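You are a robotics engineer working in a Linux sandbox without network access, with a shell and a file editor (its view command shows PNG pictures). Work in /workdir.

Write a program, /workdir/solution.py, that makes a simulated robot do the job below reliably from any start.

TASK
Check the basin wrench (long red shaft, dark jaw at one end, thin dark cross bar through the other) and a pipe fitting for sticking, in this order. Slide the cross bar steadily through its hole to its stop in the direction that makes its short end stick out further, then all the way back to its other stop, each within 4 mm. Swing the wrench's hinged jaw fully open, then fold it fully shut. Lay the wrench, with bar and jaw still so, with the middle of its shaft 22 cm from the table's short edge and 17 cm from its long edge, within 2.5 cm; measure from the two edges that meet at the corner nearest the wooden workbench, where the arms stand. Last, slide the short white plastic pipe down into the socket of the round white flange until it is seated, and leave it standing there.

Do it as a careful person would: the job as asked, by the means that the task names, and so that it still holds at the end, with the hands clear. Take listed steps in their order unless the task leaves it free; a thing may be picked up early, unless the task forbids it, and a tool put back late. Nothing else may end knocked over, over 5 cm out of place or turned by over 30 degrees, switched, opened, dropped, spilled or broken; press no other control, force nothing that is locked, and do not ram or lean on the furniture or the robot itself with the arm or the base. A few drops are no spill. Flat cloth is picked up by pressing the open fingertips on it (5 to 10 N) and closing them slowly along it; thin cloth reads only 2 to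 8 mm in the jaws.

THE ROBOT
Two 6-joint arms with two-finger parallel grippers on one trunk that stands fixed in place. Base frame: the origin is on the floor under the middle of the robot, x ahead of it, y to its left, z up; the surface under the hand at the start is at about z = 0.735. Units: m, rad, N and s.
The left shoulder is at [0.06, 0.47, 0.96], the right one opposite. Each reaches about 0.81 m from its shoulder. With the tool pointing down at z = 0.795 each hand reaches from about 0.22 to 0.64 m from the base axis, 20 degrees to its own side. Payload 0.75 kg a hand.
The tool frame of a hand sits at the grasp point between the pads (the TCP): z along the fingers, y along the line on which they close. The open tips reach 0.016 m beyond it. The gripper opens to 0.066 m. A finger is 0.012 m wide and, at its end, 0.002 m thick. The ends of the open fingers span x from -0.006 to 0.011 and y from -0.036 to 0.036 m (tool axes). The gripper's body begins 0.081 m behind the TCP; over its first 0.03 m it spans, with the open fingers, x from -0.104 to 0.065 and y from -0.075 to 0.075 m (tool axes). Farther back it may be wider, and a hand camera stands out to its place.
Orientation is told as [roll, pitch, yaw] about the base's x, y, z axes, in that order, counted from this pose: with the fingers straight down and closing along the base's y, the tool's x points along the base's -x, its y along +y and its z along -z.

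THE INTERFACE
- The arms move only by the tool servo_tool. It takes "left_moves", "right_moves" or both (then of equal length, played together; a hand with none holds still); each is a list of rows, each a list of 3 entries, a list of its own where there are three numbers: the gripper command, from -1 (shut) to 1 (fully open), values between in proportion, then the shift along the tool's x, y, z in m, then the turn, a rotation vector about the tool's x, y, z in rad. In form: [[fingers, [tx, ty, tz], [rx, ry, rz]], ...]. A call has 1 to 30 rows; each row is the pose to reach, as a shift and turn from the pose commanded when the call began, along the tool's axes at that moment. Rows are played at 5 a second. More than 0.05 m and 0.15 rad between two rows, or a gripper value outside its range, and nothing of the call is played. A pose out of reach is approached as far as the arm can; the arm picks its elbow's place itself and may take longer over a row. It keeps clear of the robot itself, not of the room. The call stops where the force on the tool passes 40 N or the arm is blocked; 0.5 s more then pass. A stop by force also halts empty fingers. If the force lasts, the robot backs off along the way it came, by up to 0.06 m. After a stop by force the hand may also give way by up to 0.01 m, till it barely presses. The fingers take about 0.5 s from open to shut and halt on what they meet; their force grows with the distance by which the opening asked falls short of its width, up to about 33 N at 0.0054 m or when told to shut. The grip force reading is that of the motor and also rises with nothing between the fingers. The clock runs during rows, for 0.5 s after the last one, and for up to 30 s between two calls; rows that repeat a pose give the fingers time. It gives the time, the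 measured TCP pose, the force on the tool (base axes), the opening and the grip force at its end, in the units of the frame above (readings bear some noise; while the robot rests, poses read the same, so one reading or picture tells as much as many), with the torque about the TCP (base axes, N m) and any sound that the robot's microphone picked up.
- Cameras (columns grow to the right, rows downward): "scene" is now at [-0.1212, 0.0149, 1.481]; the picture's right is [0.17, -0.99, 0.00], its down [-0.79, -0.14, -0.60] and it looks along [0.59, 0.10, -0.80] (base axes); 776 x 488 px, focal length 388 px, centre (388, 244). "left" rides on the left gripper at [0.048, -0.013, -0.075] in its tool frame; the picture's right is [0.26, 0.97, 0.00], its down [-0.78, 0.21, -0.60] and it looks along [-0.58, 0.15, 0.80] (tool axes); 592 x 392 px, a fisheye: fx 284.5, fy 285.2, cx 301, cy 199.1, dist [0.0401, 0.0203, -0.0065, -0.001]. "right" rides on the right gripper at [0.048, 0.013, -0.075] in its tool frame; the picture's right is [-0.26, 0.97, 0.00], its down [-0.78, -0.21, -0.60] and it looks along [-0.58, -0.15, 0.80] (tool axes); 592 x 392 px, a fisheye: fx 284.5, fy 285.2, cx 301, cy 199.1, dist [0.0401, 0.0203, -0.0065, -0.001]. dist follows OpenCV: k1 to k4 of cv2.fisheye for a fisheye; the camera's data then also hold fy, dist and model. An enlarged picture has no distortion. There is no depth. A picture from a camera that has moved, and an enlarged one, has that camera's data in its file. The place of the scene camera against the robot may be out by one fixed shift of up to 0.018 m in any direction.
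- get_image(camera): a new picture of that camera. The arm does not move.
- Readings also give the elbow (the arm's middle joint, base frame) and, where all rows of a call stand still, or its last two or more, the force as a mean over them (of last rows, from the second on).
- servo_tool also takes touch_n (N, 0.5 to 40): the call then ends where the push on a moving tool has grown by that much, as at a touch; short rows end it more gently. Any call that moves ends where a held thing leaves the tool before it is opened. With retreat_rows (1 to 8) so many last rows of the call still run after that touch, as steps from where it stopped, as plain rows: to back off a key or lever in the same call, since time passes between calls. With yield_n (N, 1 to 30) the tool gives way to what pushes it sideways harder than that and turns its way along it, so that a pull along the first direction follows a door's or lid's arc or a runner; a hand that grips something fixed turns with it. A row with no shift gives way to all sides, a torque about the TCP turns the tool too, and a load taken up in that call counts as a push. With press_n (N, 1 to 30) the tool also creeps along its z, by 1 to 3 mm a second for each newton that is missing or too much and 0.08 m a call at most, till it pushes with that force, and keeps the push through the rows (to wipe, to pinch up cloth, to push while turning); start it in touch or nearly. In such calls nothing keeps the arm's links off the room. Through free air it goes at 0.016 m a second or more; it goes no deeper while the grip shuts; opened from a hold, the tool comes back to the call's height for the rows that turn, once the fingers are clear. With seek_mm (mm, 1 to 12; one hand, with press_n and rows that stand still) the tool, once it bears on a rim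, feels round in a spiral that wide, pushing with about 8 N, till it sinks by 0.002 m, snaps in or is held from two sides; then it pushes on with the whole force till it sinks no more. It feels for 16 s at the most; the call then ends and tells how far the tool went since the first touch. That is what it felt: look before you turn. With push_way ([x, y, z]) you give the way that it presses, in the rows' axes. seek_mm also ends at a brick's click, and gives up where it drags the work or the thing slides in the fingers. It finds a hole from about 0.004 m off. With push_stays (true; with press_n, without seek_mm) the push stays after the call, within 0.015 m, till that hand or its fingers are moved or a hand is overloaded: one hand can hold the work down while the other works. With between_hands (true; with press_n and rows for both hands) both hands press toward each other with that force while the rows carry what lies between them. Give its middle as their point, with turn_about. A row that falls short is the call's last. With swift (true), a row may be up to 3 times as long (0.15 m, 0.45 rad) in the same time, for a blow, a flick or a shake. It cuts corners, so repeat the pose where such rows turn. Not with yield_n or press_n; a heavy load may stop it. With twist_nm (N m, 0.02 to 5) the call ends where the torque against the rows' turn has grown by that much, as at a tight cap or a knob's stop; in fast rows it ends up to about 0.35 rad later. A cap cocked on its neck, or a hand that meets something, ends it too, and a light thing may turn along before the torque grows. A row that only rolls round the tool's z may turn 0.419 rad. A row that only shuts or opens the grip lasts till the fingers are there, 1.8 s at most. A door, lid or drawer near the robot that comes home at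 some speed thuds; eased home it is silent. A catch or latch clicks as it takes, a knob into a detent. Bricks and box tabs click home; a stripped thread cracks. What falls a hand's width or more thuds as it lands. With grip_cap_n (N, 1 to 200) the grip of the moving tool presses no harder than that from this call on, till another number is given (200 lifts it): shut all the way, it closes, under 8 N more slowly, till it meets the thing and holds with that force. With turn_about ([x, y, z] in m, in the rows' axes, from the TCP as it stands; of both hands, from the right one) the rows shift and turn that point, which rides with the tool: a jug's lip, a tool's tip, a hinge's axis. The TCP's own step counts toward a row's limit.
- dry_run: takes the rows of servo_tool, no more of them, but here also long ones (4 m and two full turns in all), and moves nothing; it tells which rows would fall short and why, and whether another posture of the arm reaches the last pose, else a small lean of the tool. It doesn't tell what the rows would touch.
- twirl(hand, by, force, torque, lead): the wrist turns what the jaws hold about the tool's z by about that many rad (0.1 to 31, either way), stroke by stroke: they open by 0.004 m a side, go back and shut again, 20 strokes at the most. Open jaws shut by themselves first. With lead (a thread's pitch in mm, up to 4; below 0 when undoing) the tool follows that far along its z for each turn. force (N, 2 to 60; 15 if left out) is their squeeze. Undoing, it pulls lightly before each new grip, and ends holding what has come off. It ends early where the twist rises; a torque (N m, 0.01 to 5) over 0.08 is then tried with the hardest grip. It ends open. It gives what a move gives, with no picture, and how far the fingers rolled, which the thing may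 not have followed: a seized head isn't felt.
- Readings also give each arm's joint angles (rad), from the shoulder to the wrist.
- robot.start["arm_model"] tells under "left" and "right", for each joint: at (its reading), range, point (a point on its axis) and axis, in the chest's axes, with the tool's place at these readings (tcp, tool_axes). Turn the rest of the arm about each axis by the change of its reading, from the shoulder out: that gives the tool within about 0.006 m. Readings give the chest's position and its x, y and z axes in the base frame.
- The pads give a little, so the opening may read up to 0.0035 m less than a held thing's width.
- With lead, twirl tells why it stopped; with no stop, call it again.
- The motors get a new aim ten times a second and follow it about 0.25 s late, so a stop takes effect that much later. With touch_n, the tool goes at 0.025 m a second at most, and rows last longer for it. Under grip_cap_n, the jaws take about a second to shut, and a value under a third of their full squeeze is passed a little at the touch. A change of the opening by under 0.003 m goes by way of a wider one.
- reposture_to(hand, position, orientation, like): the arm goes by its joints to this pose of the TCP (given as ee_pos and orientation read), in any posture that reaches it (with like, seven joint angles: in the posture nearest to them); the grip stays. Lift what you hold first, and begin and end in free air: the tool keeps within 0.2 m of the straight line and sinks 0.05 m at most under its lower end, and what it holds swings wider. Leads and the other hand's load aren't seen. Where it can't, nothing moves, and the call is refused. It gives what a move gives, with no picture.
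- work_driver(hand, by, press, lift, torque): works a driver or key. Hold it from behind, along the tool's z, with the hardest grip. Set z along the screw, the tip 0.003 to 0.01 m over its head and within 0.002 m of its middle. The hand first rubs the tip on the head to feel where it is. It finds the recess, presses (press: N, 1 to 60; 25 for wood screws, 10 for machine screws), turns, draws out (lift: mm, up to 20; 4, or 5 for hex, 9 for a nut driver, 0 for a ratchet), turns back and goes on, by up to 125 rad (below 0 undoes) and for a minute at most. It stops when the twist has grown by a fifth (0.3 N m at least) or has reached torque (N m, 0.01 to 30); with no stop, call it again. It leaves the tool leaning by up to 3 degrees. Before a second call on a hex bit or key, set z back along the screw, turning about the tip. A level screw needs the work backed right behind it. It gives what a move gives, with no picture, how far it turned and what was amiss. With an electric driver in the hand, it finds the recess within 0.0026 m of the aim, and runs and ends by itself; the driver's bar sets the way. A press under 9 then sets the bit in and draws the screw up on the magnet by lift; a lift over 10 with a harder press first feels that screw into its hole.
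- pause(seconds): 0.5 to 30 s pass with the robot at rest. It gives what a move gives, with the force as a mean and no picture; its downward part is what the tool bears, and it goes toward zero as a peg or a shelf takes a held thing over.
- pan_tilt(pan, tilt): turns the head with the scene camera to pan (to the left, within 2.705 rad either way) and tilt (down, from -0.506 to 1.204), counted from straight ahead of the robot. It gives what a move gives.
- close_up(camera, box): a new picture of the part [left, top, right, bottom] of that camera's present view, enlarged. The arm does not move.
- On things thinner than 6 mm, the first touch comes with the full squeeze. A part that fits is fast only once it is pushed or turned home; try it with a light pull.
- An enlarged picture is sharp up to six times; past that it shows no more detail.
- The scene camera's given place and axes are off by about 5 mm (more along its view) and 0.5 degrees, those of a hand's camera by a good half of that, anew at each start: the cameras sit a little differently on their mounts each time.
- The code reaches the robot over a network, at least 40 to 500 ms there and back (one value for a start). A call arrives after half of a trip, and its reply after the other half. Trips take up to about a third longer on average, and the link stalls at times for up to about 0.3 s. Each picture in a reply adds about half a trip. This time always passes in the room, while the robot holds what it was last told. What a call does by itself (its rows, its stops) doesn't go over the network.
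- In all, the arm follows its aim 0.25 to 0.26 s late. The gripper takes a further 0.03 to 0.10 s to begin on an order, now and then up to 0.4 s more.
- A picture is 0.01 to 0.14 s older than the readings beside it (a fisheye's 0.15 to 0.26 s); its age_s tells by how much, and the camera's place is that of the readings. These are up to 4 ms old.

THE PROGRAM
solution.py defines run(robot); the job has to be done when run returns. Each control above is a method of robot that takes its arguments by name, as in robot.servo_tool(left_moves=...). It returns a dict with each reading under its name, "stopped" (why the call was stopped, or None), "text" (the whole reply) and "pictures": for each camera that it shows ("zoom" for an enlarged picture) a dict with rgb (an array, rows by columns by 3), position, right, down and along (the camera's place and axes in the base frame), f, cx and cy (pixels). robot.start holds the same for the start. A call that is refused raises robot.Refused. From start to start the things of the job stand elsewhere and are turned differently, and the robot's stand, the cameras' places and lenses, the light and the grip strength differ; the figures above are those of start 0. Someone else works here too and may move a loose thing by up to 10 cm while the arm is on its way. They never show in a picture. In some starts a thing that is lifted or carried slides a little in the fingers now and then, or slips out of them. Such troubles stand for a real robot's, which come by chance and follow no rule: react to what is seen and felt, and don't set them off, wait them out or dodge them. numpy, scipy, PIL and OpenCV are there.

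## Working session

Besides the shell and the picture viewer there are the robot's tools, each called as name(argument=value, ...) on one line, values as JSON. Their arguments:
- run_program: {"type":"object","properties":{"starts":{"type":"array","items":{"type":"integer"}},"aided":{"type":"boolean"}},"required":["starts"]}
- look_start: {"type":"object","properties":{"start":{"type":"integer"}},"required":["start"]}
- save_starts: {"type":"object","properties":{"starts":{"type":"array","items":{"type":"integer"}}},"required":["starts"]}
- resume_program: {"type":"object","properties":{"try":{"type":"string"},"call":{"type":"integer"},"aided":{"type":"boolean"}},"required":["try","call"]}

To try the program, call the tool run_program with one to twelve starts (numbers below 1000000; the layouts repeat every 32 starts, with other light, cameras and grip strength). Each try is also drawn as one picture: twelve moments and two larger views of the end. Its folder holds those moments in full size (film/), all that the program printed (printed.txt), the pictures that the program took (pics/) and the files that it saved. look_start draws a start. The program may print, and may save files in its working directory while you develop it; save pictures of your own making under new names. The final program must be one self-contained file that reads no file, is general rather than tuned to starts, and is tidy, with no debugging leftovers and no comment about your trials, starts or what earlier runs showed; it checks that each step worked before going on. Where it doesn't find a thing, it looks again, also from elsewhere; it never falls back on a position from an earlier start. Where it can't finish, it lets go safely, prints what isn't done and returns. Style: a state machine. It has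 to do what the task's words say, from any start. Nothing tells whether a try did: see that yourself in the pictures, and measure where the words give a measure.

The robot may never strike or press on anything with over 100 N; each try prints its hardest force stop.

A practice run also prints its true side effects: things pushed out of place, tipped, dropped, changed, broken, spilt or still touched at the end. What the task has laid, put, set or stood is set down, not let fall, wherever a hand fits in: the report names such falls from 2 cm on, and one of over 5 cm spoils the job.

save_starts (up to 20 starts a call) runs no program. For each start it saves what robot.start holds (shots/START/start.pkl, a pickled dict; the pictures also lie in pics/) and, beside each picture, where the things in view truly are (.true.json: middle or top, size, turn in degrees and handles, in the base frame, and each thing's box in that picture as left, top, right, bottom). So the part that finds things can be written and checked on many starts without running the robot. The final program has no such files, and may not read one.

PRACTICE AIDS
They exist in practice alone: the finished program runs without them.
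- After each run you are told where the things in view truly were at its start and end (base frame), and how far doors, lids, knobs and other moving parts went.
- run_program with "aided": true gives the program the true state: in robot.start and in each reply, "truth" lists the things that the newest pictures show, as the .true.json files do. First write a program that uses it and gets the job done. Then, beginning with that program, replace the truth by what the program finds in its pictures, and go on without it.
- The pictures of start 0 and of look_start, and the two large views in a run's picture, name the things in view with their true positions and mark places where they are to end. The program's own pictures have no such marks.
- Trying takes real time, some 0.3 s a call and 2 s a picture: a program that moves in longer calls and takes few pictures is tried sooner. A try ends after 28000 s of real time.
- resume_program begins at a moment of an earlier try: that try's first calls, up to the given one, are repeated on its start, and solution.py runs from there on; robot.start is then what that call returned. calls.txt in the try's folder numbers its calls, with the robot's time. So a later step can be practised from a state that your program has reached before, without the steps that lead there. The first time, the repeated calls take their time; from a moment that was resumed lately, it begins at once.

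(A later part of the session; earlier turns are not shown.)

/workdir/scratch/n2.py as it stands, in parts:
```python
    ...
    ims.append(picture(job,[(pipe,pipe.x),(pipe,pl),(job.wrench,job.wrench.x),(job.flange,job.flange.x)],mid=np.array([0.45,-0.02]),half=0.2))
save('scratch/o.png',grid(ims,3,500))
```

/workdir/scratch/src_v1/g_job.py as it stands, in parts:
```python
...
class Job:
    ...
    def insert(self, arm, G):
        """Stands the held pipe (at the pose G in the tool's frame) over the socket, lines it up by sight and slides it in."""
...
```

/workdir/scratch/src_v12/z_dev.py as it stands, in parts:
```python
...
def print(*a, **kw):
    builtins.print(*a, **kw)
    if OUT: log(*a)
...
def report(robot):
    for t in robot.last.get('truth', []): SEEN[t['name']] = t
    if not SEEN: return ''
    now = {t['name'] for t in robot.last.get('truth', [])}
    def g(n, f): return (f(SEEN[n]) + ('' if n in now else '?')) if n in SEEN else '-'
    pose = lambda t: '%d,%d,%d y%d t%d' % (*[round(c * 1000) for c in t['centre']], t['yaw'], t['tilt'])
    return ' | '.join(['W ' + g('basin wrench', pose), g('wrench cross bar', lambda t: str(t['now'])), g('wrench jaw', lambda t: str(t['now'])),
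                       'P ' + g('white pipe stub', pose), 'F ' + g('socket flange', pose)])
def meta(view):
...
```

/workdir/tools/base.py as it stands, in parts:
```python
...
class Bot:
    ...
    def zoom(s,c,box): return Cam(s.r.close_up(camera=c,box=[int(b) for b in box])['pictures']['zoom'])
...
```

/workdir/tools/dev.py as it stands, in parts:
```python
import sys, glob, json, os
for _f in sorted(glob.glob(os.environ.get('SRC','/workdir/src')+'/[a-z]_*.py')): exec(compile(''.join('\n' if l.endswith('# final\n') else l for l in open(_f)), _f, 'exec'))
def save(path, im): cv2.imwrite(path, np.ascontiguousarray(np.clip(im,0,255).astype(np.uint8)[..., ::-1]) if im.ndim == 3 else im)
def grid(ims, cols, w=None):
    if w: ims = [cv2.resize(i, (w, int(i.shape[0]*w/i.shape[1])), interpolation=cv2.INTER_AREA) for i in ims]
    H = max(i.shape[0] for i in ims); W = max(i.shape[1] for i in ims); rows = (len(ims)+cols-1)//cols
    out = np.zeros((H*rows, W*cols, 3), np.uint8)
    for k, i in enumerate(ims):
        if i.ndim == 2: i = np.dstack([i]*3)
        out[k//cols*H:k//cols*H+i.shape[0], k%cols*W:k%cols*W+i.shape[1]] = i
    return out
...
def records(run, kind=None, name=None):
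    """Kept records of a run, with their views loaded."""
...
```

```bash
cd /workdir && cat src/c_arm.py src/e_bench.py
```

```text
# ---------------------------------------------------------------- the arms

JOINTS = [0, 1, 3, 4, 5, 6]
OPEN = 0.066
TIP = 0.016
FINGERTIPS = np.array([[0.004, -OPEN / 2, TIP], [0.004, OPEN / 2, TIP]])
WEDGE = np.array([(0.0086, 0, TIP), (-0.0012, 0, TIP), (0.0086, 0.0014, TIP), (0.0133, 0.002, -0.008),
                  (0.0133, 0.0124, -0.008), (-0.0093, 0.002, -0.008), (-0.0093, 0.0124, -0.008)])
KNUCKLE = np.array([(x, y, -0.04) for x in (-0.019, 0.019) for y in (0.004, 0.03)])
FINGERS = [[((WEDGE + Y * OPEN / 2) * [1, side, 1], DARK, 0.0005) for side in (-1, 1)]]
HAND_BODY = np.array([(x, y, z) for x in (-0.104, -0.02, 0.065) for y in (-0.075, 0, 0.075) for z in (-0.081, -0.125)]
                     + [(x, y, -0.23) for x in (-0.05, 0.05) for y in (-0.05, 0.05)])
HAND_OUTLINE = np.vstack([HAND_BODY] + [np.linspace((0.012, 0.038, TIP), (0.03, 0.075, -0.081), 12) * [x, y, 1]
                                        for x in (-1, 1) for y in (-1, 1)])
STAND_FRONT, STAND_TOP = 0.17, 0.835
TALL_CLUTTER = 0.07
SHOULDER_STRENGTH, COMPLIANCE = 17.2, 0.003
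TRUST = np.array([0.6, 0.6, 0.6, 0.3, 0.3, 0.3])


class Chain:
    """The kinematics of one arm."""

    def __init__(self, model, chest):
        self.at = np.array(model['at'])[JOINTS]
        self.range = np.array(model['range'])[JOINTS]
        self.points = apply(chest, np.array(model['point'])[JOINTS])
        self.axes = unit(np.array(model['axis'])[JOINTS]) @ chest[:3, :3].T
        self.tool = chest @ frame(nearest_rotation(np.array(model['tool_axes']).T), model['tcp'])
        T, J, points = self.forward(np.zeros(6))
        self.home = T, points, J[3:].T

    def forward(self, q):
        """The tool's pose, the Jacobian and the joints' places."""
        T = np.eye(4)
        points, axes = np.empty((2, 6, 3))
        for j, (a, p, d) in enumerate(zip(self.axes, self.points, q - self.at)):
            points[j], axes[j] = T[:3, :3] @ p + T[:3, 3], T[:3, :3] @ a
            R = turn(a * d)
            T = T @ frame(R, p - R @ p)
        T = T @ self.tool
        return T, np.vstack([np.cross(axes, T[:3, 3] - points).T, axes.T]), points

    def pose(self, q):
        return self.forward(q)[0]

    def posture(self, T):
        """The joint angles that reach T with the elbow up and the wrist bent forward, or None."""
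        home, points, axes = self.home
        shoulder, out = points[1], np.cross(axes[1], Z)
        upper, fore = points[2] - shoulder, points[4] - points[2]
        wrist = apply(T @ inv(home), points[4]) - shoulder
        a, b, c = norm(upper), norm(fore), norm(wrist)
        if not abs(a - b) < c < a + b:
            return None
        lean = np.arctan2(norm(wrist[:2]), wrist[2])
        q1 = np.arctan2(np.cross(out, wrist) @ axes[0], out @ wrist)
        q2 = lean - np.arccos((a * a + c * c - b * b) / (2 * a * c)) - np.arctan2(upper @ out, upper[2])
        q3 = lean + np.arccos((b * b + c * c - a * a) / (2 * b * c)) - np.arctan2(fore @ out, fore[2]) - q2
        basis = np.array([axes[3], axes[4], np.cross(axes[3], axes[4])])
        M = basis @ (turn(axes[0] * q1) @ turn(axes[1] * (q2 + q3))).T @ T[:3, :3] @ home[:3, :3].T @ basis.T
        q4, q5 = np.arctan2(M[1, 0], -M[2, 0]), np.arctan2(np.hypot(M[1, 0], M[2, 0]), M[0, 0])
        q6 = np.arctan2(M[0, 1], M[0, 2]) * np.sign(axes[3] @ axes[5])
        return np.array([q1, q2, q3, q4, q5, q6])

    def margin(self, q):
        return np.minimum(q - self.range[:, 0], self.range[:, 1] - q).min()


class Arm:
    """One arm. Poses are true ones: the joints' zero errors are taken out, and their friction is aimed past."""

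    def __init__(self, robot, side):
        self.robot, self.side = robot, side
        start = robot.start
        chest = frame(nearest_rotation(np.array(start['chest axes']).T), start['chest position'])
        self.chain = Chain(start['arm_model'][side], chest)
        self.shoulder = self.chain.points[1]
        self.base, self.zero = np.eye(4), np.zeros(6)
        self.fingers, self.weight, self.strength = 1.0, 0.0, SHOULDER_STRENGTH
        self.read(start)
        self.mount = self.told_mount = inv(self.chain.pose(self.q)) @ View(start['pictures'][side]).told
        self.blind = None
        self.aim = self.q + self.lags(self.q).mean(0)

    def read(self, reply):
        side = self.side
        R = Rotation.from_euler('xyz', reply[side + '_orientation']).as_matrix() @ DOWN
        self.q = self.joints_at(frame(R, reply[side + '_ee_pos']), np.array(reply[side + '_joint angles'])[JOINTS])
        self.width = reply[side + '_grip_width']
        self.bearing = reply[side + '_force'][2]
        self.stopped = reply.get('stopped') or ('it fell short' if 'out of reach' in reply.get('text', '') else None)

    def joints_at(self, T, near):
        A, J, _ = self.chain.forward(near)
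        weight = np.array([5.0, 5, 5, 1, 1, 1])
        J = J * weight[:, None]
        return near + np.linalg.solve(J.T @ J + 0.003 * np.eye(6), J.T @ (gap(A, T) * weight))

    @property
    def pose(self):
        return self.base @ self.chain.pose(self.q + self.zero)

    def azimuth(self, point):
        return np.arctan2(point[1] - self.shoulder[1], point[0] - self.shoulder[0])

    def lags(self, q):
        """How far the aim must lie from each joint to move it down, and to move it up its range."""
        T, J, points = self.chain.forward(q)
        reach = 0.5 * (norm((points[4] - points[1])[:2]) + norm((T[:3, 3] - points[1])[:2]))
        return np.array([[-0.003, -0.010 - 0.06 * reach, -0.0115, -0.0015, -0.003, -0.0015],
                         [0.003, 0.002, 0.001, 0.0015, 0.003, 0.0015]]) + np.outer([0.008, COMPLIANCE], J[2] * self.weight)

    def give(self, force):
        """How far the tool must be sent beyond what it touches to press down with this force."""
        return force * COMPLIANCE * (self.chain.forward(self.q)[1][2] ** 2).sum()

    def play(self, aims, fingers=None):
        """Sends joint aims as rows."""
        fingers = self.fingers if fingers is None else float(fingers)
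        for k in range(0, len(aims), 30):
            back = inv(self.chain.pose(self.aim))
            steps = [back @ self.chain.pose(a) for a in aims[k:k + 30]]
            rows = [[fingers, D[:3, 3].tolist(), rotvec(D[:3, :3]).tolist()] for D in steps]
            self.read(self.robot.servo_tool(**{self.side + '_moves': rows}))
            self.fingers, self.aim = fingers, aims[k + len(rows) - 1]
            if self.stopped:
                self.aim = self.q.copy()
                raise Trouble('the %s arm was stopped: %s' % (self.side, self.stopped))

    def run_joints(self, path, free=True):
        """Runs through true joint angles. In free air, where the arm ends tells where its aim lies."""
        aim, aims = self.aim, []
        held, way = self.q.copy(), np.zeros(6)
        for q in np.array(path) - self.zero:
            low, high = self.lags(q)
            moves = np.abs(q - held) > 0.001
            way = np.where(moves, np.sign(q - held), way)
            held = np.where(moves, q, held)
            target = np.where(moves, q + np.where(way > 0, high, low), aim)
            g = gap(self.chain.pose(aim), self.chain.pose(target))
            n = int(max(1, np.ceil(norm(g[:3]) / 0.045), np.ceil(norm(g[3:]) / 0.135)))
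            aims += list(np.linspace(aim, target, n + 1)[1:])
            aim = target
        before = self.q, self.aim  # dev
        self.play(aims + [aim])
        keep('move', [], side=self.side, q0=before[0], aim0=before[1], aims=np.array(aims), path=np.array(path) - self.zero, q=self.q, way=way, free=free, width=self.width)  # dev
        if free:
            low, high = self.lags(self.q)
            self.aim = self.aim + (way != 0) * TRUST * (self.q + np.where(way > 0, high, low) - self.aim)

    def relax(self):
        """Stops pushing on or holding up whatever the hand is at."""
        self.weight = 0.0
        self.play(list(np.linspace(self.aim, self.q + self.lags(self.q).mean(0), 3)[1:]))

    def room(self, T):
        """How far the hand keeps from the robot's stand and the arm's own foot."""
        points = apply(T, HAND_OUTLINE)
        stand = np.maximum(points[:, 0] - STAND_FRONT, points[:, 2] - STAND_TOP)
        return min(stand.min(), norm((points - self.shoulder)[:, :2]).min() - 0.14)

    def strain(self, q):
        """Grows as a posture nears a joint's end, a straight elbow or wrist, or the stand; infinite where it is no good."""
        slack = np.array([(self.chain.margin(q - self.zero) - 0.03) / 0.25, (q[2] - 0.8) / 0.55,
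                          (q[4] - 0.2) / 0.35, (self.room(self.chain.pose(q)) - 0.005) / 0.02])
        return np.inf if slack.min() < 0 else (np.maximum(0, 1 - slack) ** 2).sum()

    def joint_path(self, poses, start=None):
        """True joint angles for poses in a row, or None if the arm cannot run through them. A joint may fall a little short at its end."""
        path, back, last = [], inv(self.base), start
        for T in poses:
            q = self.chain.posture(back @ T)
            if q is None:
                return None
            near = self.zero if last is None else last
            q = near + wrap(q - near)
            if self.chain.margin(q - self.zero) < -0.06 or (last is not None and np.abs(q - last).max() > 2.0):
                return None
            last = np.clip(q - self.zero, *(self.chain.range + [0.01, -0.01]).T) + self.zero
            path.append(last)
        return path

    def cost(self, poses):
        """How awkward it is to run through these poses; infinite if it cannot be done."""
        path = self.joint_path(poses)
        return np.inf if path is None else max(map(self.strain, path))

    def moment(self, q, weight):
        """The torque that the arm and its load put on the shoulder."""
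        T, _, points = self.chain.forward(q)
        return norm((np.array([points[2], points[4], T[:3, 3]]) - points[1])[:, :2]) @ [12, 18, 4.5 + weight]

    def can_carry(self, poses, weight):
        """Whether the shoulder is strong enough to rise wherever these poses ask it to."""
        path = self.joint_path(poses)
        return path is not None and all(b[1] >= a[1] or self.moment(a, weight) < self.strength for a, b in zip(path, path[1:]))

    def travel(self, T, height, load=np.zeros((0, 3)), headroom=lambda points: 0):
        """Goes to T by turning the joints evenly. On the way the shoulder lifts the fingers and their load (points in the
        tool's frame) to a height above the table, or to the headroom where that is more, and the hand's body over the tall things."""
        def clearance(q):
            pose = self.base @ self.chain.pose(q)
            tips, body, whole = (apply(pose, np.vstack(parts)) - Z * TABLE for parts in ([FINGERTIPS, load], [HAND_BODY], [HAND_OUTLINE, load]))
            return np.array([tips[:, 2].min(), body[:, 2].min(), (whole[:, 2] - headroom(whole)).min(), self.room(self.chain.pose(q))])

        goal = self.joint_path([T])
        if goal is None:
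            raise Trouble('a pose is out of the %s arm\'s reach' % self.side)
        start, end = self.q + self.zero, goal[0]
        distance = max(norm(gap(self.pose, T)[:3]) / 0.033, norm(end - start) / 0.13)
        n = int(distance * (1.5 if len(load) else 1)) + 3
        ease = (1 - np.cos(np.linspace(0, np.pi, n + 1)[1:])) / 4 + np.linspace(0, 0.5, n + 1)[1:]
        path = start + np.outer(ease, end - start)
        first, last = clearance(start), clearance(end)
        for i, q in enumerate(path[:-1], 1):
            least = np.min([[height, max(height, TALL_CLUTTER + 0.005), 0, 0.035], first + 0.025 * i, last + 0.025 * (n - i)], 0)
            while (clearance(q) < least).any() and q[1] > -0.8:
                q[1] -= 0.005
        self.run_joints(path)

    def follow(self, poses, free=True):
        path = self.joint_path(poses, self.q + self.zero)
        if path is None:
            raise Trouble('a pose is out of the %s arm\'s reach' % self.side)
        self.run_joints(path, free)

    def go(self, T, step=0.015, free=True):
        self.follow(between(self.pose, T, step, step * 4 + 0.02), free)

    def grip(self, opening):
        """Sets the fingers; 0 shuts them hard."""
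        self.play([self.aim] * 4, np.clip(2 * opening / OPEN - 1, -1, 1))

    def look(self, box=(60, 0, 540, 330)):
        view = View(self.robot.close_up(camera=self.side, box=list(box))['pictures']['zoom'])
        view.joints = self.joints_at(view.told @ inv(self.told_mount), self.q)
        self.place(view)
        view.blind = self.blind if self.fingers > 0.9 else self.finger_mask(view)
        return view

    def place(self, view):
        view.pose = self.base @ self.chain.pose(view.joints + self.zero) @ self.mount

    def finger_mask(self, view):
        mask = np.zeros(view.rgb.shape[:2], np.uint8)
        for side in (-1, 1):
            corners = apply(view.pose @ inv(self.mount), (np.vstack([WEDGE, KNUCKLE]) + Y * self.width / 2) * [1, side, 1])
            cv2.fillConvexPoly(mask, cv2.convexHull(view.project(corners).astype(np.int32)), 1)
        dark = view.rgb.mean(2) < 0.35 * view.white.mean()
        return cv2.dilate(cv2.dilate(mask, np.ones((13, 13))) * dark, np.ones((7, 7))) > 0

    def viewpoint(self, target, distance, yaw=0.0, pitch=0.0, roll=0.0):
        """A good pose to look at a target from, near the one asked for, or None. The yaw counts from straight out."""
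        options = []
        for lean, short in itertools.product((0, -0.15, 0.15, -0.3, -0.45), (0, 0.05, 0.1)):
            out = turn(Z * self.azimuth(target))
            R = out @ turn(Y * lean) @ turn(Z * yaw) @ turn(Y * pitch) @ turn(X * roll) @ DOWN
            sight = self.mount[:3, 3] + self.mount[:3, :3] @ unit([0, -0.35, 1]) * distance
            T = frame(R, target - out @ X * short - R @ sight)
            if apply(T, np.vstack([FINGERTIPS, HAND_BODY]))[:, 2].min() > TABLE + 0.085:
                options.append((self.cost([T]) + 0.5 * abs(lean) + 3 * short, T))
        cost, T = min(options, key=first_of, default=(np.inf, None))
        return T if np.isfinite(cost) else None

    def calibrate(self, views):
        """Finds the joints' zero errors and the camera's seat from points that the views share. Tells whether it could."""
        grey = np.array([cv2.cvtColor(v.rgb, cv2.COLOR_RGB2GRAY) for v in views])
        dark = cv2.morphologyEx((grey.max(0) < 75).astype(np.uint8), cv2.MORPH_OPEN, np.ones((3, 3)))
        patches = cv2.connectedComponents(cv2.dilate(dark, np.ones((13, 13))))[1]
        self.blind = np.isin(patches, patches[-1]) & (patches > 0)
        sift, equalise = cv2.SIFT_create(1500, contrastThreshold=0.008), cv2.createCLAHE(3, (6, 6))
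        found = [sift.detectAndCompute(equalise.apply(g), (~self.blind).astype(np.uint8)) for g in grey]
        pairs = []
        for i, j in itertools.combinations(range(len(views)), 2):
            a, b = shared_points(found[i], found[j], views[i])
            pairs += [(i, j, *u, *v) for u, v in zip(views[i].local_ray(a), views[j].local_ray(b))]
        if len(pairs) < 200:
            return False
        pairs = np.array(pairs)
        first, second = pairs[:, :2].T.astype(int)
        tips = self.seen_fingertips(views)
        spread = np.array([0.001, 0.003, 0.01, 0.1, 0.1, 0.2, 0.004, 0.004, 0.004, 0.005, 0.005, 0.005])

        def misses(x):
            mount = nudged(self.told_mount, x[6:])
            T = np.array([self.chain.pose(v.joints + x[:6]) @ mount for v in views])
            a = np.einsum('nij,nj->ni', T[first, :3, :3], pairs[:, 2:5])
            b = np.einsum('nij,nj->ni', T[second, :3, :3], pairs[:, 5:8])
            stride = T[second, :3, 3] - T[first, :3, 3]
            na, nb = np.cross(stride, a), np.cross(stride, b)
            pixels = (na * b).sum(1) / np.hypot(norm(na), norm(nb)) * views[0].f
            pixels = np.sign(pixels) * softness * np.sqrt(np.log1p((pixels / softness) ** 2))
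            seat = [] if tips is None else (apply(mount, tips) - FINGERTIPS).ravel() / 0.0003
            return np.r_[pixels, seat, 2 * x / spread]

        x = np.zeros(12)
        for softness in (20, 4, 1):
            fit = least_squares(misses, x, x_scale=spread)
            x = fit.x
        log('calibrated', self.side, len(views), len(pairs), tips is not None, np.degrees(x[:6]).round(2), (x[6:9] * 1000).round(1), np.degrees(x[9:]).round(2), np.median(np.abs(fit.fun)).round(2))  # dev
        if tips is None or np.median(np.abs(fit.fun)) > 0.5:
            return False
        self.base, self.zero, self.mount = np.eye(4), x[:6], nudged(self.told_mount, x[6:])
        for view in views:
            view.blind = self.blind
            self.place(view)
        return True

    def seen_fingertips(self, views):
        """The open fingertips in the camera's frame, from each pixel's brightest moment; None if they are unclear."""
        view = copy.copy(views[0])
        view.rgb = np.max([v.rgb for v in views], 0)
        view.pose, view.features = self.told_mount, None
        view.blind = np.min([norm(view.pixels() - uv) for uv in view.project(FINGERTIPS)], 0) > view.f / 6

        def poses(x):
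            return [frame(turn(Z * x[3]), x[:3])]

        fit = Fit([view], FINGERS, poses, np.zeros(4), [0.005, 0.005, 0.005, 0.007], (0.012, 0.006, 0.003, 0.001))
        return view.local(apply(poses(fit.x)[0], FINGERTIPS)) if fit.support() > 0.7 else None


def shared_points(first, second, view):
    """The pixels of two pictures that show the same points."""
    none = np.zeros((2, 0, 2))
    if min(len(first[0]), len(second[0])) < 15:
        return none
    good = [a for a, b in cv2.BFMatcher().knnMatch(first[1], second[1], k=2) if a.distance < 0.75 * b.distance]
    if len(good) < 15:
        return none
    a = np.array([first[0][m.queryIdx].pt for m in good])
    b = np.array([second[0][m.trainIdx].pt for m in good])
    K = np.array([[view.f, 0, view.centre[0]], [0, view.f, view.centre[1]], [0, 0, 1]])
    ok = cv2.findEssentialMat(a, b, K, cv2.RANSAC, 0.999, 0.8)[1]
    if ok is None or ok.sum() < 12:
        return none
    keep = np.flatnonzero(ok)[::max(1, int(ok.sum()) // 80)]
    return a[keep], b[keep]


# ---------------------------------------------------------------- the table as the scene camera sees it

GOAL_FROM_EDGES = np.array([0.22, 0.17])
MAP_MIDDLE, MAP_CELLS, MAP_CELL = np.array([0.45, 0.0]), 330, 0.002
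LOW_CLUTTER = 0.025


def signed_distance(mask):
    mask = mask.astype(np.uint8)
    return (cv2.distanceTransform(1 - mask, cv2.DIST_L2, 5) - cv2.distanceTransform(mask, cv2.DIST_L2, 5)) * MAP_CELL


def large(mask, area):
    """Those patches of a map that are larger than this."""
    _, patches, stats, _ = cv2.connectedComponentsWithStats(mask)
    return (stats[:, cv2.CC_STAT_AREA] * MAP_CELL ** 2 > area)[patches] & (patches > 0)


class Bench:
    """The table, the job's things on it, and a map of all else that lies there."""

    def __init__(self, robot):
        self.robot = robot
        self.table, self.wrench, self.pipe, self.flange = Table(), Wrench(), Pipe(), Flange()
        self.things = [self.wrench, self.flange, self.pipe]
        self.whole = self.middles = self.goal = self.clutter = None
        self.lift = 0.0

    def look(self, middle=None, half=0.0):
        size = self.robot.start['pictures']['scene']['rgb'].shape[1::-1]
        box = [0, 0, *size]
        if middle is not None:
            uv = self.whole.project(np.c_[middle[:2] + TABLE_CORNERS * half, np.full(4, TABLE)])
            box = np.r_[np.clip(uv.min(0), 0, np.subtract(size, 60)), np.clip(uv.max(0), 60, size)].round().astype(int).tolist()
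        view = View(self.robot.close_up(camera='scene', box=box)['pictures']['zoom'])
        view.pose = shifted(view.told, Z * self.lift)
        view.blind = view.hit(view.pixels(), STAND_TOP)[..., 0] < STAND_FRONT + 0.005
        return view

    def lifted(self, views, lift):
        """Corrects the camera's height, in these views and in all later ones."""
        self.lift = lift
        for view in views:
            view.pose = shifted(view.told, Z * lift)
        return views

    def tiles(self):
        return [self.look(middle, (0.25, 0.3)) for middle in self.middles]

    def find_table(self, pan):
        def before_robot(places, yaws):
            return places[..., 0] - TABLE_HALF[0] * abs(np.cos(yaws)) - TABLE_HALF[1] * abs(np.sin(yaws)) > -0.1

        self.robot.pan_tilt(pan=pan, tilt=0.85)
        self.lift = 0.0
        self.middles = [turn(Z * pan) @ [0.43, y, 0] for y in (0, -0.3, 0.3)]
        self.whole = self.look()
        found = self.table.sightings([self.whole], np.array([0.6, 0]), 0.8, allowed=before_robot)
        if not found or found[0][1].support() < 0.4:
            raise Trouble('the table is not found')
        self.table.x = found[0][1].x

    def find_goal(self, tiles):
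        """Corrects the camera's height by the wrench's length, then measures off the goal from the corner nearest the robot.
        A jaw that seems a little open is more likely a wrong length."""
        wrench, table = self.wrench, self.table
        view = self.look(wrench.x, wrench.size + 0.01)
        pixel, trials = view.project(wrench.x[:3]), []
        for lift in np.arange(-10, 11) * 0.004:
            for _, fit in wrench.sightings(self.lifted([view], lift), view.hit(pixel, wrench.x[2]), 0.015, 0.03, count=2)[:1]:
                fit = wrench.refined([view], fit)
                trials.append((fit.support() - 0.6 * min(abs(fit.x[ANGLE]), 0.25), lift, fit.x))
        score, lift, x = max(trials, key=first_of, default=(0, None, None))
        if score < wrench.least_support - 0.15:
            raise Trouble('the wrench is unclear')
        spread = np.r_[0.01, 0.01, 0.005, wrench.spread[3:5], 0.005]
        fit = Fit(self.lifted([view], lift), wrench.bodies, wrench.poses, x, spread, (0.002, 0.001))
        wrench.x = np.r_[fit.x[:2], x[2], fit.x[3:]]
        table.x = table.fit(self.lifted([self.whole] + tiles, lift + x[2] - fit.x[2]), table.x).x
        corner = min(TABLE_CORNERS, key=lambda c: norm(apply(table.pose, [*c * TABLE_HALF, 0])[:2]))
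        self.goal = apply(table.pose, [*corner * (TABLE_HALF - GOAL_FROM_EDGES), 0])
        log('table', table.x.round(4), round(float(fit.support()), 2), 'lift', round(self.lift, 4), 'goal', self.goal.round(4))  # dev

    def on_table(self, places, yaws):
        return self.table.inside(places) > 0

    def confirm(self, thing):
        """Tells whether a close picture shows the thing at its last known place."""
        return thing.placed and thing.track([self.look(thing.x, thing.size + 0.01)])

    def find(self, thing, views, middles, radius):
        """Searches pictures for a thing, and takes the best place. The scene camera is not believed against a hand's."""
        found = [(score, fit, view) for view, middle in zip(views, middles)
                 for score, fit in thing.sightings([view], middle, radius, allowed=self.on_table)]
        log('   find', thing.name, [(round(float(s), 2), round(float(f.support()), 2), f.x[:2].round(3).tolist()) for s, f, _ in sorted(found, key=first_of, reverse=True)[:5]])  # dev
        for score, fit, view in sorted(found, key=first_of, reverse=True):
            believed = view.joints is not None or not thing.refuted(fit.x)
            if believed and score > thing.least_score and thing.merit(view, fit) > thing.least_support:
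                thing.adopt([view], fit)
                thing.placed = True
                return True
        return False

    def map_clutter(self, views):
        """Maps the distance to whatever else lies on the table, and to the big dark things, which are tall and overhang their shadows.
        A clear wrapping shows only as a slight dimming round its contents. What reaches up to the wrench may go on behind it."""
        size = 2 * MAP_CELLS + 1
        busy, dim, dark, black = np.zeros((4, size, size), np.uint8)
        for view in views:
            rgb, shown = view.from_above(MAP_MIDDLE, MAP_CELLS, MAP_CELL, TABLE)
            L = (np.log(rgb + 6.0) - np.log(view.white + 6.0)).astype(np.float32)
            light = L.mean(2)
            sharp = np.abs(light - cv2.GaussianBlur(light, (0, 0), 1.5)) > 0.09
            busy |= shown & (sharp | (np.ptp(L, axis=2) > 0.6) | (light < -1.7))
            dim |= shown & (np.abs(light - cv2.dilate(cv2.blur(light, (5, 5)), np.ones((41, 41))) + 0.32) < 0.17)
            dark |= shown & (L.max(2) < -0.8)
            black |= shown & (light < -1.6)
        own, shade = self.covered(views[0], self.things), self.covered(views[0], self.things, 0.7)
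        s = np.arange(-MAP_CELLS, MAP_CELLS + 1) * MAP_CELL
        places = np.dstack([*np.meshgrid(s + MAP_MIDDLE[0], s + MAP_MIDDLE[1]), np.full(own.shape, TABLE)])
        busy &= (self.table.inside(places) > 0.022) & (views[0].hit(views[0].project(places), STAND_TOP)[..., 0] > STAND_FRONT + 0.028)
        low = large(cv2.morphologyEx(busy * (1 - shade), cv2.MORPH_CLOSE, np.ones((5, 5))), 0.0001)
        low |= (signed_distance(low) < 0.014) & (busy > own)
        low |= (signed_distance(low) < 0.026) & (cv2.morphologyEx(dim, cv2.MORPH_OPEN, np.ones((4, 4))) > shade)
        dark |= signed_distance(cv2.medianBlur(black * low, 11)) < 0.012
        dark = large(cv2.medianBlur(dark * (1 - own) * (signed_distance(low) < 0.035), 11), 0.008)
        tall = signed_distance(signed_distance(dark) < 0.03) < -0.028
        low |= (signed_distance(low) < 0.016) & (self.covered(views[0], [self.wrench]) > 0)
        self.clutter = [(signed_distance(low) + 0.003, LOW_CLUTTER), (signed_distance(tall), TALL_CLUTTER)]

    def covered(self, view, things, shadow=0.0):
        """A map of what things hide from a view, with shadows that are so long for their height."""
        mask = np.zeros((2 * MAP_CELLS + 1,) * 2, np.uint8)
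        for x, y, top, radius in np.vstack([thing.discs() for thing in things]):
            for point in view.hit(view.project([[x, y, TABLE], [x, y, top]]), TABLE):
                cv2.circle(mask, self.cells(point).tolist(), int((radius + 0.009 + shadow * (top - TABLE)) / MAP_CELL), 1, -1)
        return mask

    def cells(self, points):
        return np.clip(np.round((points[..., :2] - MAP_MIDDLE) / MAP_CELL).astype(int) + MAP_CELLS, 0, 2 * MAP_CELLS)

    def clutter_gap(self, discs):
        """How far discs (x, y, the height of their bottom, radius) keep from the clutter."""
        c, r = self.cells(discs).T
        return min(np.maximum(distance[r, c] - discs[:, 3], discs[:, 2] - TABLE - top).min() for distance, top in self.clutter)

    def headroom(self, points):
        """How far points must keep over the table to pass the tall things; it falls off steeply beside them."""
        c, r = self.cells(points).T
        distance, top = self.clutter[-1]
        return top + 0.008 - 2 * np.maximum(distance[r, c] - 0.012, 0)

    def crowding(self, discs, *but, leeway=0.0):
        """Grows as discs near the clutter or the job's things."""
        others = np.vstack([np.zeros((0, 4))] + [thing.discs() for thing in self.things if thing not in but])
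        return 0.5 * nearness(self.clutter_gap(discs) - leeway) + nearness(disc_gap(discs, others))

    def exposure(self, discs):
        """Grows as a thing nears the table's rim or goes out of sight behind the robot's stand."""
        rim = (self.table.inside(discs) - discs[:, 3]).min()
        return nearness((rim - 0.01) / 4) + 0.3 * nearness((discs[:, 0].min() - STAND_FRONT - 0.02) / 4)


def disc_gap(discs, others):
    apart = norm(discs[:, None, :2] - others[:, :2]) - discs[:, None, 3] - others[:, 3]
    return np.maximum(apart, discs[:, None, 2] - others[:, 2]).min(initial=1.0)


def nearness(distance):
    return max(0.0, 1 - distance / 0.006) ** 2
```

```bash
cd /workdir && sed -n '/== seat_pipe/,/== check_all/p' runs/068_start436/out.txt | head -40 | cut -c1-230; sed -n 145,172p runs/068_start436/trace.txt | cut -c1-260; grep -h "^   pipe" runs/06*/out.txt runs/05*/out.txt | awk '{print $NF}' | sort -n | uniq -c | tr '\n' ';'; cat scratch/k5.py
```

```text
== seat_pipe W 415,30,745 y13 t0 | 0.0001 | -0.0 | P 467,-159,746 y131 t19 | F 476,-46,751 y-156 t0
plan white pipe 0 0.48 right [ 51.  52.  73. -35.  65. 117.]
   track white pipe [(0.24, 0.88, [-1.0, -1.0, 0.0, -4.0])]
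   down [-1.7  0.4 -1.1 -2.1  8.4 -0.7]
   down [-1.1 -0.2 -0.  -1.6  7.6 -0.2]
   down [-0.6 -0.9  0.3  2.9  1.1 -2.6]
   held 0.0206 [ 0.  -0.2  0.4  5.1 -2.7 -2. ] W 415,30,745 y13 t0 | 0.0001 | -0.0 | P 467,-160,746 y132 t18 | F 476,-46,751 y-156 t0
== find_socket W 415,30,745 y13 t0 | 0.0001 | -0.0 | P 505,-36,846 y-160 t123 | F 476,-46,751 y-156 t0
   pipe [-7.6  0.4  0.4  0.   7.8] 0.55
   socket [-0.8  1.  -1.2] [0.83, 0.84]
   off [21.2  4.6 24.7]  P 504,-38,840 y-161 t123 | F 476,-46,751 y-156 t0
== enter_socket W 415,30,745 y13 t0 | 0.0001 | -0.0 | P 504,-38,840 y-161 t123 | F 476,-46,751 y-156 t0
   weave [-2.2 -0.2 -4. ]  P 492,-38,808 y-160 t110 | F 476,-46,751 y-156 t0
== push_home W 415,30,745 y13 t0 | 0.0001 | -0.0 | P 492,-38,808 y-160 t110 | F 476,-46,751 y-156 t0
   in [-0.4  0.4 -0.6 -1.3  3.8 -0.3] W 415,30,745 y13 t0 | 0.0001 | -0.0 | P 480,-42,801 y-160 t122 | F 476,-46,751 y-156 t0
   in [ 1.   2.6  1.3  6.1 -6.7  2.8] W 415,30,745 y13 t0 | 0.0001 | -0.0 | P 482,-40,791 y-160 t123 | F 469,-47,751 y-155 t0
   socket [-4.3 -1.1  2.3] [0.67, 0.68]
== check_all W 415,30,745 y13 t0 | 0.0001 | -0.0 | P 472,22,745 y-168 t91 | F 469,-47,751 y-155 t0
== seat_pipe W 415,30,745 y13 t0 | 0.0001 | -0.0 | P 472,22,745 y-168 t91 | F 469,-47,751 y-155 t0
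plan white pipe 0 6.2 right [ 58.  53.  75. -55.  28.  93.]
   track white pipe [(0.23, 0.82, [1.0, -0.0, 0.0, 2.0])]
   down [-0.6 -0.3 -1.1 -8.9 -0.  -0.1]
   down [ 0.6  1.1  2.   3.5 -0.7  9. ]
   down [ 0.9  5.4  7.  19.1 -6.3  3.2]
Trouble: the fingers came down on something
== recover W 416,30,745 y13 t0 | 0.0001 | 0.0 | P 472,22,745 y-168 t91 | F 469,-47,751 y-155 t0
== survey W 416,30,745 y13 t0 | 0.0001 | -0.0 | P 472,22,745 y-168 t91 | F 469,-47,751 y-155 t0
   track basin wrench [(0.31, 0.7, [0.0, 0.0, 0.0, 1.0])]
   parts [0.59, 0.77, 0.81] [ 0.1  0.1  0.   0.9  0.2 12.4] slide -0.0 jaw 4.1 2.0 0.88
   track flange [(0.58, 0.96, [-0.0, -0.0, 0.0, 0.0])]
   stands [475.4 -56.3  -2.3  -2.1  -6.2] [0.93, 0.82, 0.11]
   stands [475.4 -56.4  -4.8  25.8  -3.9] [0.92, 0.85, 0.13]
   stands [475.5 -56.1  -0.3 -32.7   6. ] [0.91, 0.88, 0.11]
   stands [475.4 -56.3  -2.3  -2.3  -6.4] [0.93, 0.88, 0.11]
   stands [471.2 -59.4  -2.2  13.6  -5.4] [0.34, 0.32, 0.12]
   stands [471.3 -55.8   3.6 -32.6  10.1] [0.68, 0.52, 0.12]
   stands [475.5 -56.3   7.7  12.3  10.2] [0.93, 0.89, 0.09]
   stands [475.5 -56.3   8.1  10.6   8.4] [0.93, 0.89, 0.09]
   stands [477.8 -50.8   3.2 -37.    2.8] [0.26, 0.34, 0.14]
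   track white pipe [(0.17, 0.88, [-1.0, 0.0, 0.0, -2.0])]
145 close_up {'camera': 'scene', 'box': [408, 240, 487, 297]} t=None 8.56 times; it has an f, cx and cy of its own
146 servo_tool {} t=380.4 right p=[0.4538, -0.143, 0.8037] o=[-0.024, -0.541, -0.789] F=[-12.0, -15.9, 3.4] T=[-0.03, 0.11, -0.09] w=0.0661 g=0.1 
147 close_up {'camera': 'right', 'box': [60, 0, 540, 330]} t=None 0.80 times; it has an f, cx and cy of its own
148 servo_tool {} t=383.6 right p=[0.4545, -0.1412, 0.8037] o=[-0.018, -0.539, -0.789] F=[-4.4, -5.1, 3.4] T=[-0.26, 0.22, -0.25] w=0.0421 g=0.2 
149 servo_tool {} t=385.0 right p=[0.4529, -0.1441, 0.7818] o=[-0.021, -0.543, -0.797] F=[2.4, 5.4, 3.9] T=[-0.3, 0.2, -0.26] w=0.0421 g=0.0 
150 servo_tool {} t=386.4 right p=[0.4526, -0.1449, 0.7714] o=[-0.026, -0.543, -0.794] F=[-1.1, -0.5, 5.0] T=[-0.3, 0.2, -0.23] w=0.0421 g=0.0 
151 servo_tool {} t=387.9 right p=[0.4532, -0.1455, 0.7625] o=[-0.025, -0.543, -0.794] F=[-0.4, 2.3, 4.4] T=[-0.27, 0.19, -0.23] w=0.0421 g=0.1 
152 servo_tool {} t=389.5 right p=[0.4536, -0.1461, 0.7528] o=[-0.016, -0.544, -0.801] F=[-14.2, -15.8, 6.7] T=[0.1, 0.09, -0.1] w=0.0425 g=1.5 
153 servo_tool {} t=391.3 right p=[0.4542, -0.1454, 0.7529] o=[-0.011, -0.545, -0.803] F=[-2.8, -0.5, 6.8] T=[-0.26, 0.23, -0.21] w=0.0206 g=30.1 
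154 servo_tool {} t=394.6 right p=[0.4531, -0.1454, 0.822] o=[-0.002, -0.543, -0.805] F=[-2.4, -2.8, -8.6] T=[0.36, -0.16, 0.19] w=0.0203 g=29.8 
155 servo_tool {} t=401.6 right p=[0.5058, -0.0674, 0.8755] o=[-0.84, 0.651, 2.217] F=[11.3, 15.0, -8.8] T=[-0.08, -0.05, -0.38] w=0.0203 g=29.9 
156 servo_tool {} t=404.8 right p=[0.4851, -0.04, 0.8595] o=[0.054, 1.014, -2.717] F=[9.4, 12.3, -8.6] T=[-0.11, -0.2, -0.29] w=0.0203 g=30.3 
157 servo_tool {} t=406.0 right p=[0.4844, -0.0418, 0.853] o=[0.077, 1.007, -2.695] F=[-0.1, -3.3, 3.9] T=[0.08, 0.24, 0.38] w=0.0203 g=30.6 
158 close_up {'camera': 'right', 'box': [120, 0, 480, 340]} t=None 1.22 times; it has an f, cx and cy of its own
159 servo_tool {} t=410.7 right p=[0.4767, -0.0419, 0.8447] o=[0.037, 0.772, -2.725] F=[-10.6, -14.1, 2.4] T=[0.21, -0.04, 0.27] w=0.0203 g=30.0 
160 servo_tool {} t=412.1 right p=[0.4774, -0.042, 0.8387] o=[0.03, 0.771, -2.735] F=[0.2, 1.5, 4.0] T=[-0.25, -0.06, -0.27] w=0.0203 g=30.0 
161 servo_tool {} t=413.5 right p=[0.4767, -0.0416, 0.8333] o=[0.028, 0.772, -2.74] F=[1.7, 2.0, 5.0] T=[-0.16, 0.01, -0.25] w=0.0203 g=29.8 
162 servo_tool {} t=414.7 right p=[0.476, -0.0421, 0.8294] o=[0.035, 0.763, -2.731] F=[-9.5, -12.9, 3.1] T=[-0.06, -0.07, 0.02] w=0.0203 g=30.2 
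163 servo_tool {} t=417.6 right p=[0.4778, -0.0409, 0.826] o=[0.035, 0.768, -2.726] F=[-9.0, -11.3, 4.5] T=[-0.11, 0.02, -0.2] w=0.0203 g=30.2 
164 servo_tool {} t=420.6 right p=[0.4614, -0.047, 0.8193] o=[0.059, 1.005, -2.705] F=[4.4, 3.5, 5.0] T=[0.06, 0.41, 0.23] w=0.0203 g=29.9 
165 servo_tool {} t=422.2 right p=[0.4604, -0.0475, 0.8133] o=[0.063, 1.002, -2.702] F=[0.9, -1.5, 4.5] T=[0.11, 0.42, 0.21] w=0.0203 g=30.4 
166 servo_tool {} t=425.1 right p=[0.4618, -0.0454, 0.8031] o=[0.059, 1.014, -2.703] F=[-6.8, -11.4, 9.6] T=[0.04, 0.26, 0.18] w=0.0203 g=30.1 
167 close_up {'camera': 'right', 'box': [120, 0, 480, 340]} t=None 1.22 times; it has an f, cx and cy of its own
168 servo_tool {} t=427.2 right p=[0.4619, -0.045, 0.8032] o=[0.061, 1.014, -2.702] F=[0.5, 0.4, -4.1] T=[0.08, -0.23, 0.0] w=0.0203 g=30.1 
169 servo_tool {} t=429.0 right p=[0.4618, -0.0445, 0.8039] o=[0.056, 1.018, -2.705] F=[2.7, 4.5, -5.4] T=[-0.05, -0.27, -0.12] w=0.0453 g=0.2 
170 servo_tool {} t=431.0 right p=[0.4182, -0.0599, 0.8375] o=[0.044, 1.03, -2.716] F=[6.8, 11.7, -9.6] T=[-0.03, -0.36, -0.19] w=0.0453 g=0.1 
171 servo_tool {} t=432.8 right p=[0.4177, -0.0603, 0.8376] o=[0.038, 1.03, -2.723] F=[6.9, 10.4, -9.8] T=[-0.05, -0.28, -0.13] w=0.0662 g=0.0 
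172 servo_tool {} t=434.8 right p=[0.4178, -0.0598, 0.9097] o=[0.04, 1.037, -2.722] F=[-2.3, -2.4, -8.4] T=[-0.1, -0.36, -0.23] w=0.0662 g=0.1 
      1 0.55;      1 0.63;      2 0.64;      1 0.68;      1 0.7;      1 0.8;      1 0.81;      1 0.84;      1 0.85;      3 0.87;      2 0.88;      3 0.89;      4 0.9;      5 0.91;      6 0.92;      3 0.93;      7 0.94;      4 0.95;      9 0.96;     12 0.97;      9 0.98;      2 0.99;import sys; sys.path.insert(0,'tools'); sys.path.insert(0,'scratch')
from k2 import *
def loadD(path):
    class R: pass
    class U(pickle.Unpickler):
        def persistent_load(s,p): return R if p=='robot' else dev.__dict__[p[2:]]
    return U(open(path,'rb')).load()
def marks_true(S):
    P={}
    def d(t,a=0): y=np.radians(t['yaw'])+a; return np.array([np.cos(y),np.sin(y)])
    if 'large screwdriver' in S: t=S['large screwdriver']; P['sd tip']=t['centre'][:2]+d(t)*0.112; P['sd mid']=t['centre'][:2]+d(t)*0.06
    if 'spline roller' in S: t=S['spline roller']; P['roller']=t['centre'][:2]-d(t)*0.0955-d(t)*0.003
    if 'midget wrench pouch' in S:
        t=S['midget wrench pouch']
        for k,s in enumerate((1,-1)): P['pouch%d'%k]=t['centre'][:2]-d(t)*0.061+d(t,np.pi/2)*0.032*s
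    if 'bagged supply tube' in S:
        t=S['bagged supply tube']
        for k,s in enumerate((-0.1,0,0.15)): P['bag%d'%k]=t['centre'][:2]+d(t)*s-d(t,np.pi/2)*0.029
    return P
def to_scene(job,S,p):
    t=S['basin wrench']; w=job.wrench.x
    return p+(w[:2]-t['centre'][:2])
if __name__=='__main__':
  rows=[]
  for run in sorted(glob.glob('runs/05[457]_*')+glob.glob('runs/04[68]_*')):
    f=sorted(glob.glob(run+'/ck_*slide_bar_out.pkl'))
    if not f: continue
    D=loadD(f[0]); job,S=D['job'],D['seen']; b=job.bench
    out={}
    for n,p in marks_true(S).items():
        c,r=b.cells(to_scene(job,S,p)); out[n]=b.clutter[0][0][r,c]*1000
    rows.append(out); print(run[5:],((job.wrench.x[:2]-S['basin wrench']['centre'][:2])*1000).round(),{k:round(float(v)) for k,v in out.items()}, S.get('spline roller',{}).get('tilt'))
  for k in rows[0]: v=[r[k] for r in rows if k in r]; print(k,np.percentile(v,[5,50,95]).round(1))
```

```bash
cd /workdir && cat runs/068_start436/printed.txt | head -20; ls runs/068_start436/film; sed -n 150,160p runs/068_start436/calls.txt; cat > scratch/p1.py <<'EOF'
import sys; sys.path.insert(0,'tools')
from dev import *
R=records('068_start436','insert')
for r in R:
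    print(r['views'][0].path, r['truth']['white pipe stub'])
    v=r['views'][0]
ims=[R[0]['views'][0].rgb]
ps=sorted(glob.glob('runs/068_start436/pics/*zoom.png'))
i=ps.index(R[0]['views'][0].path.replace('/workdir/',''))
ims=[cv2.imread(p)[...,::-1] for p in ps[i-1:i+3]]
save('scratch/o.png',grid(ims,4,450))
EOF
python3 scratch/p1.py
```

```text
Trouble: the pipe is not seated
Trouble: the fingers came down on something
Trouble: the fingers came down on something
Trouble: the fingers came down on something
Trouble: the fingers came down on something
Trouble: the fingers came down on something
Trouble: the fingers came down on something
Not done: seat the pipe in the flange
00_0s.png
01_58s.png
02_80s.png
03_118s.png
04_154s.png
05_196s.png
06_251s.png
07_299s.png
08_381s.png
09_498s.png
10_628s.png
11_850s.png
150 386.4 s servo_tool
151 387.9 s servo_tool
152 389.5 s servo_tool
153 391.3 s servo_tool
154 394.6 s servo_tool
155 401.6 s servo_tool
156 404.8 s servo_tool
157 406.0 s servo_tool
158 406.3 s close_up
159 410.7 s servo_tool
160 412.1 s servo_tool
/workdir/runs/068_start436/pics/188_zoom.png {'name': 'white pipe stub', 'centre': [0.504, -0.038, 0.84], 'size': [0.11, 0.021, 0.021], 'yaw': -161.0, 'tilt': 123, 'foot_top_z': [0.787, 0.892]}
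```

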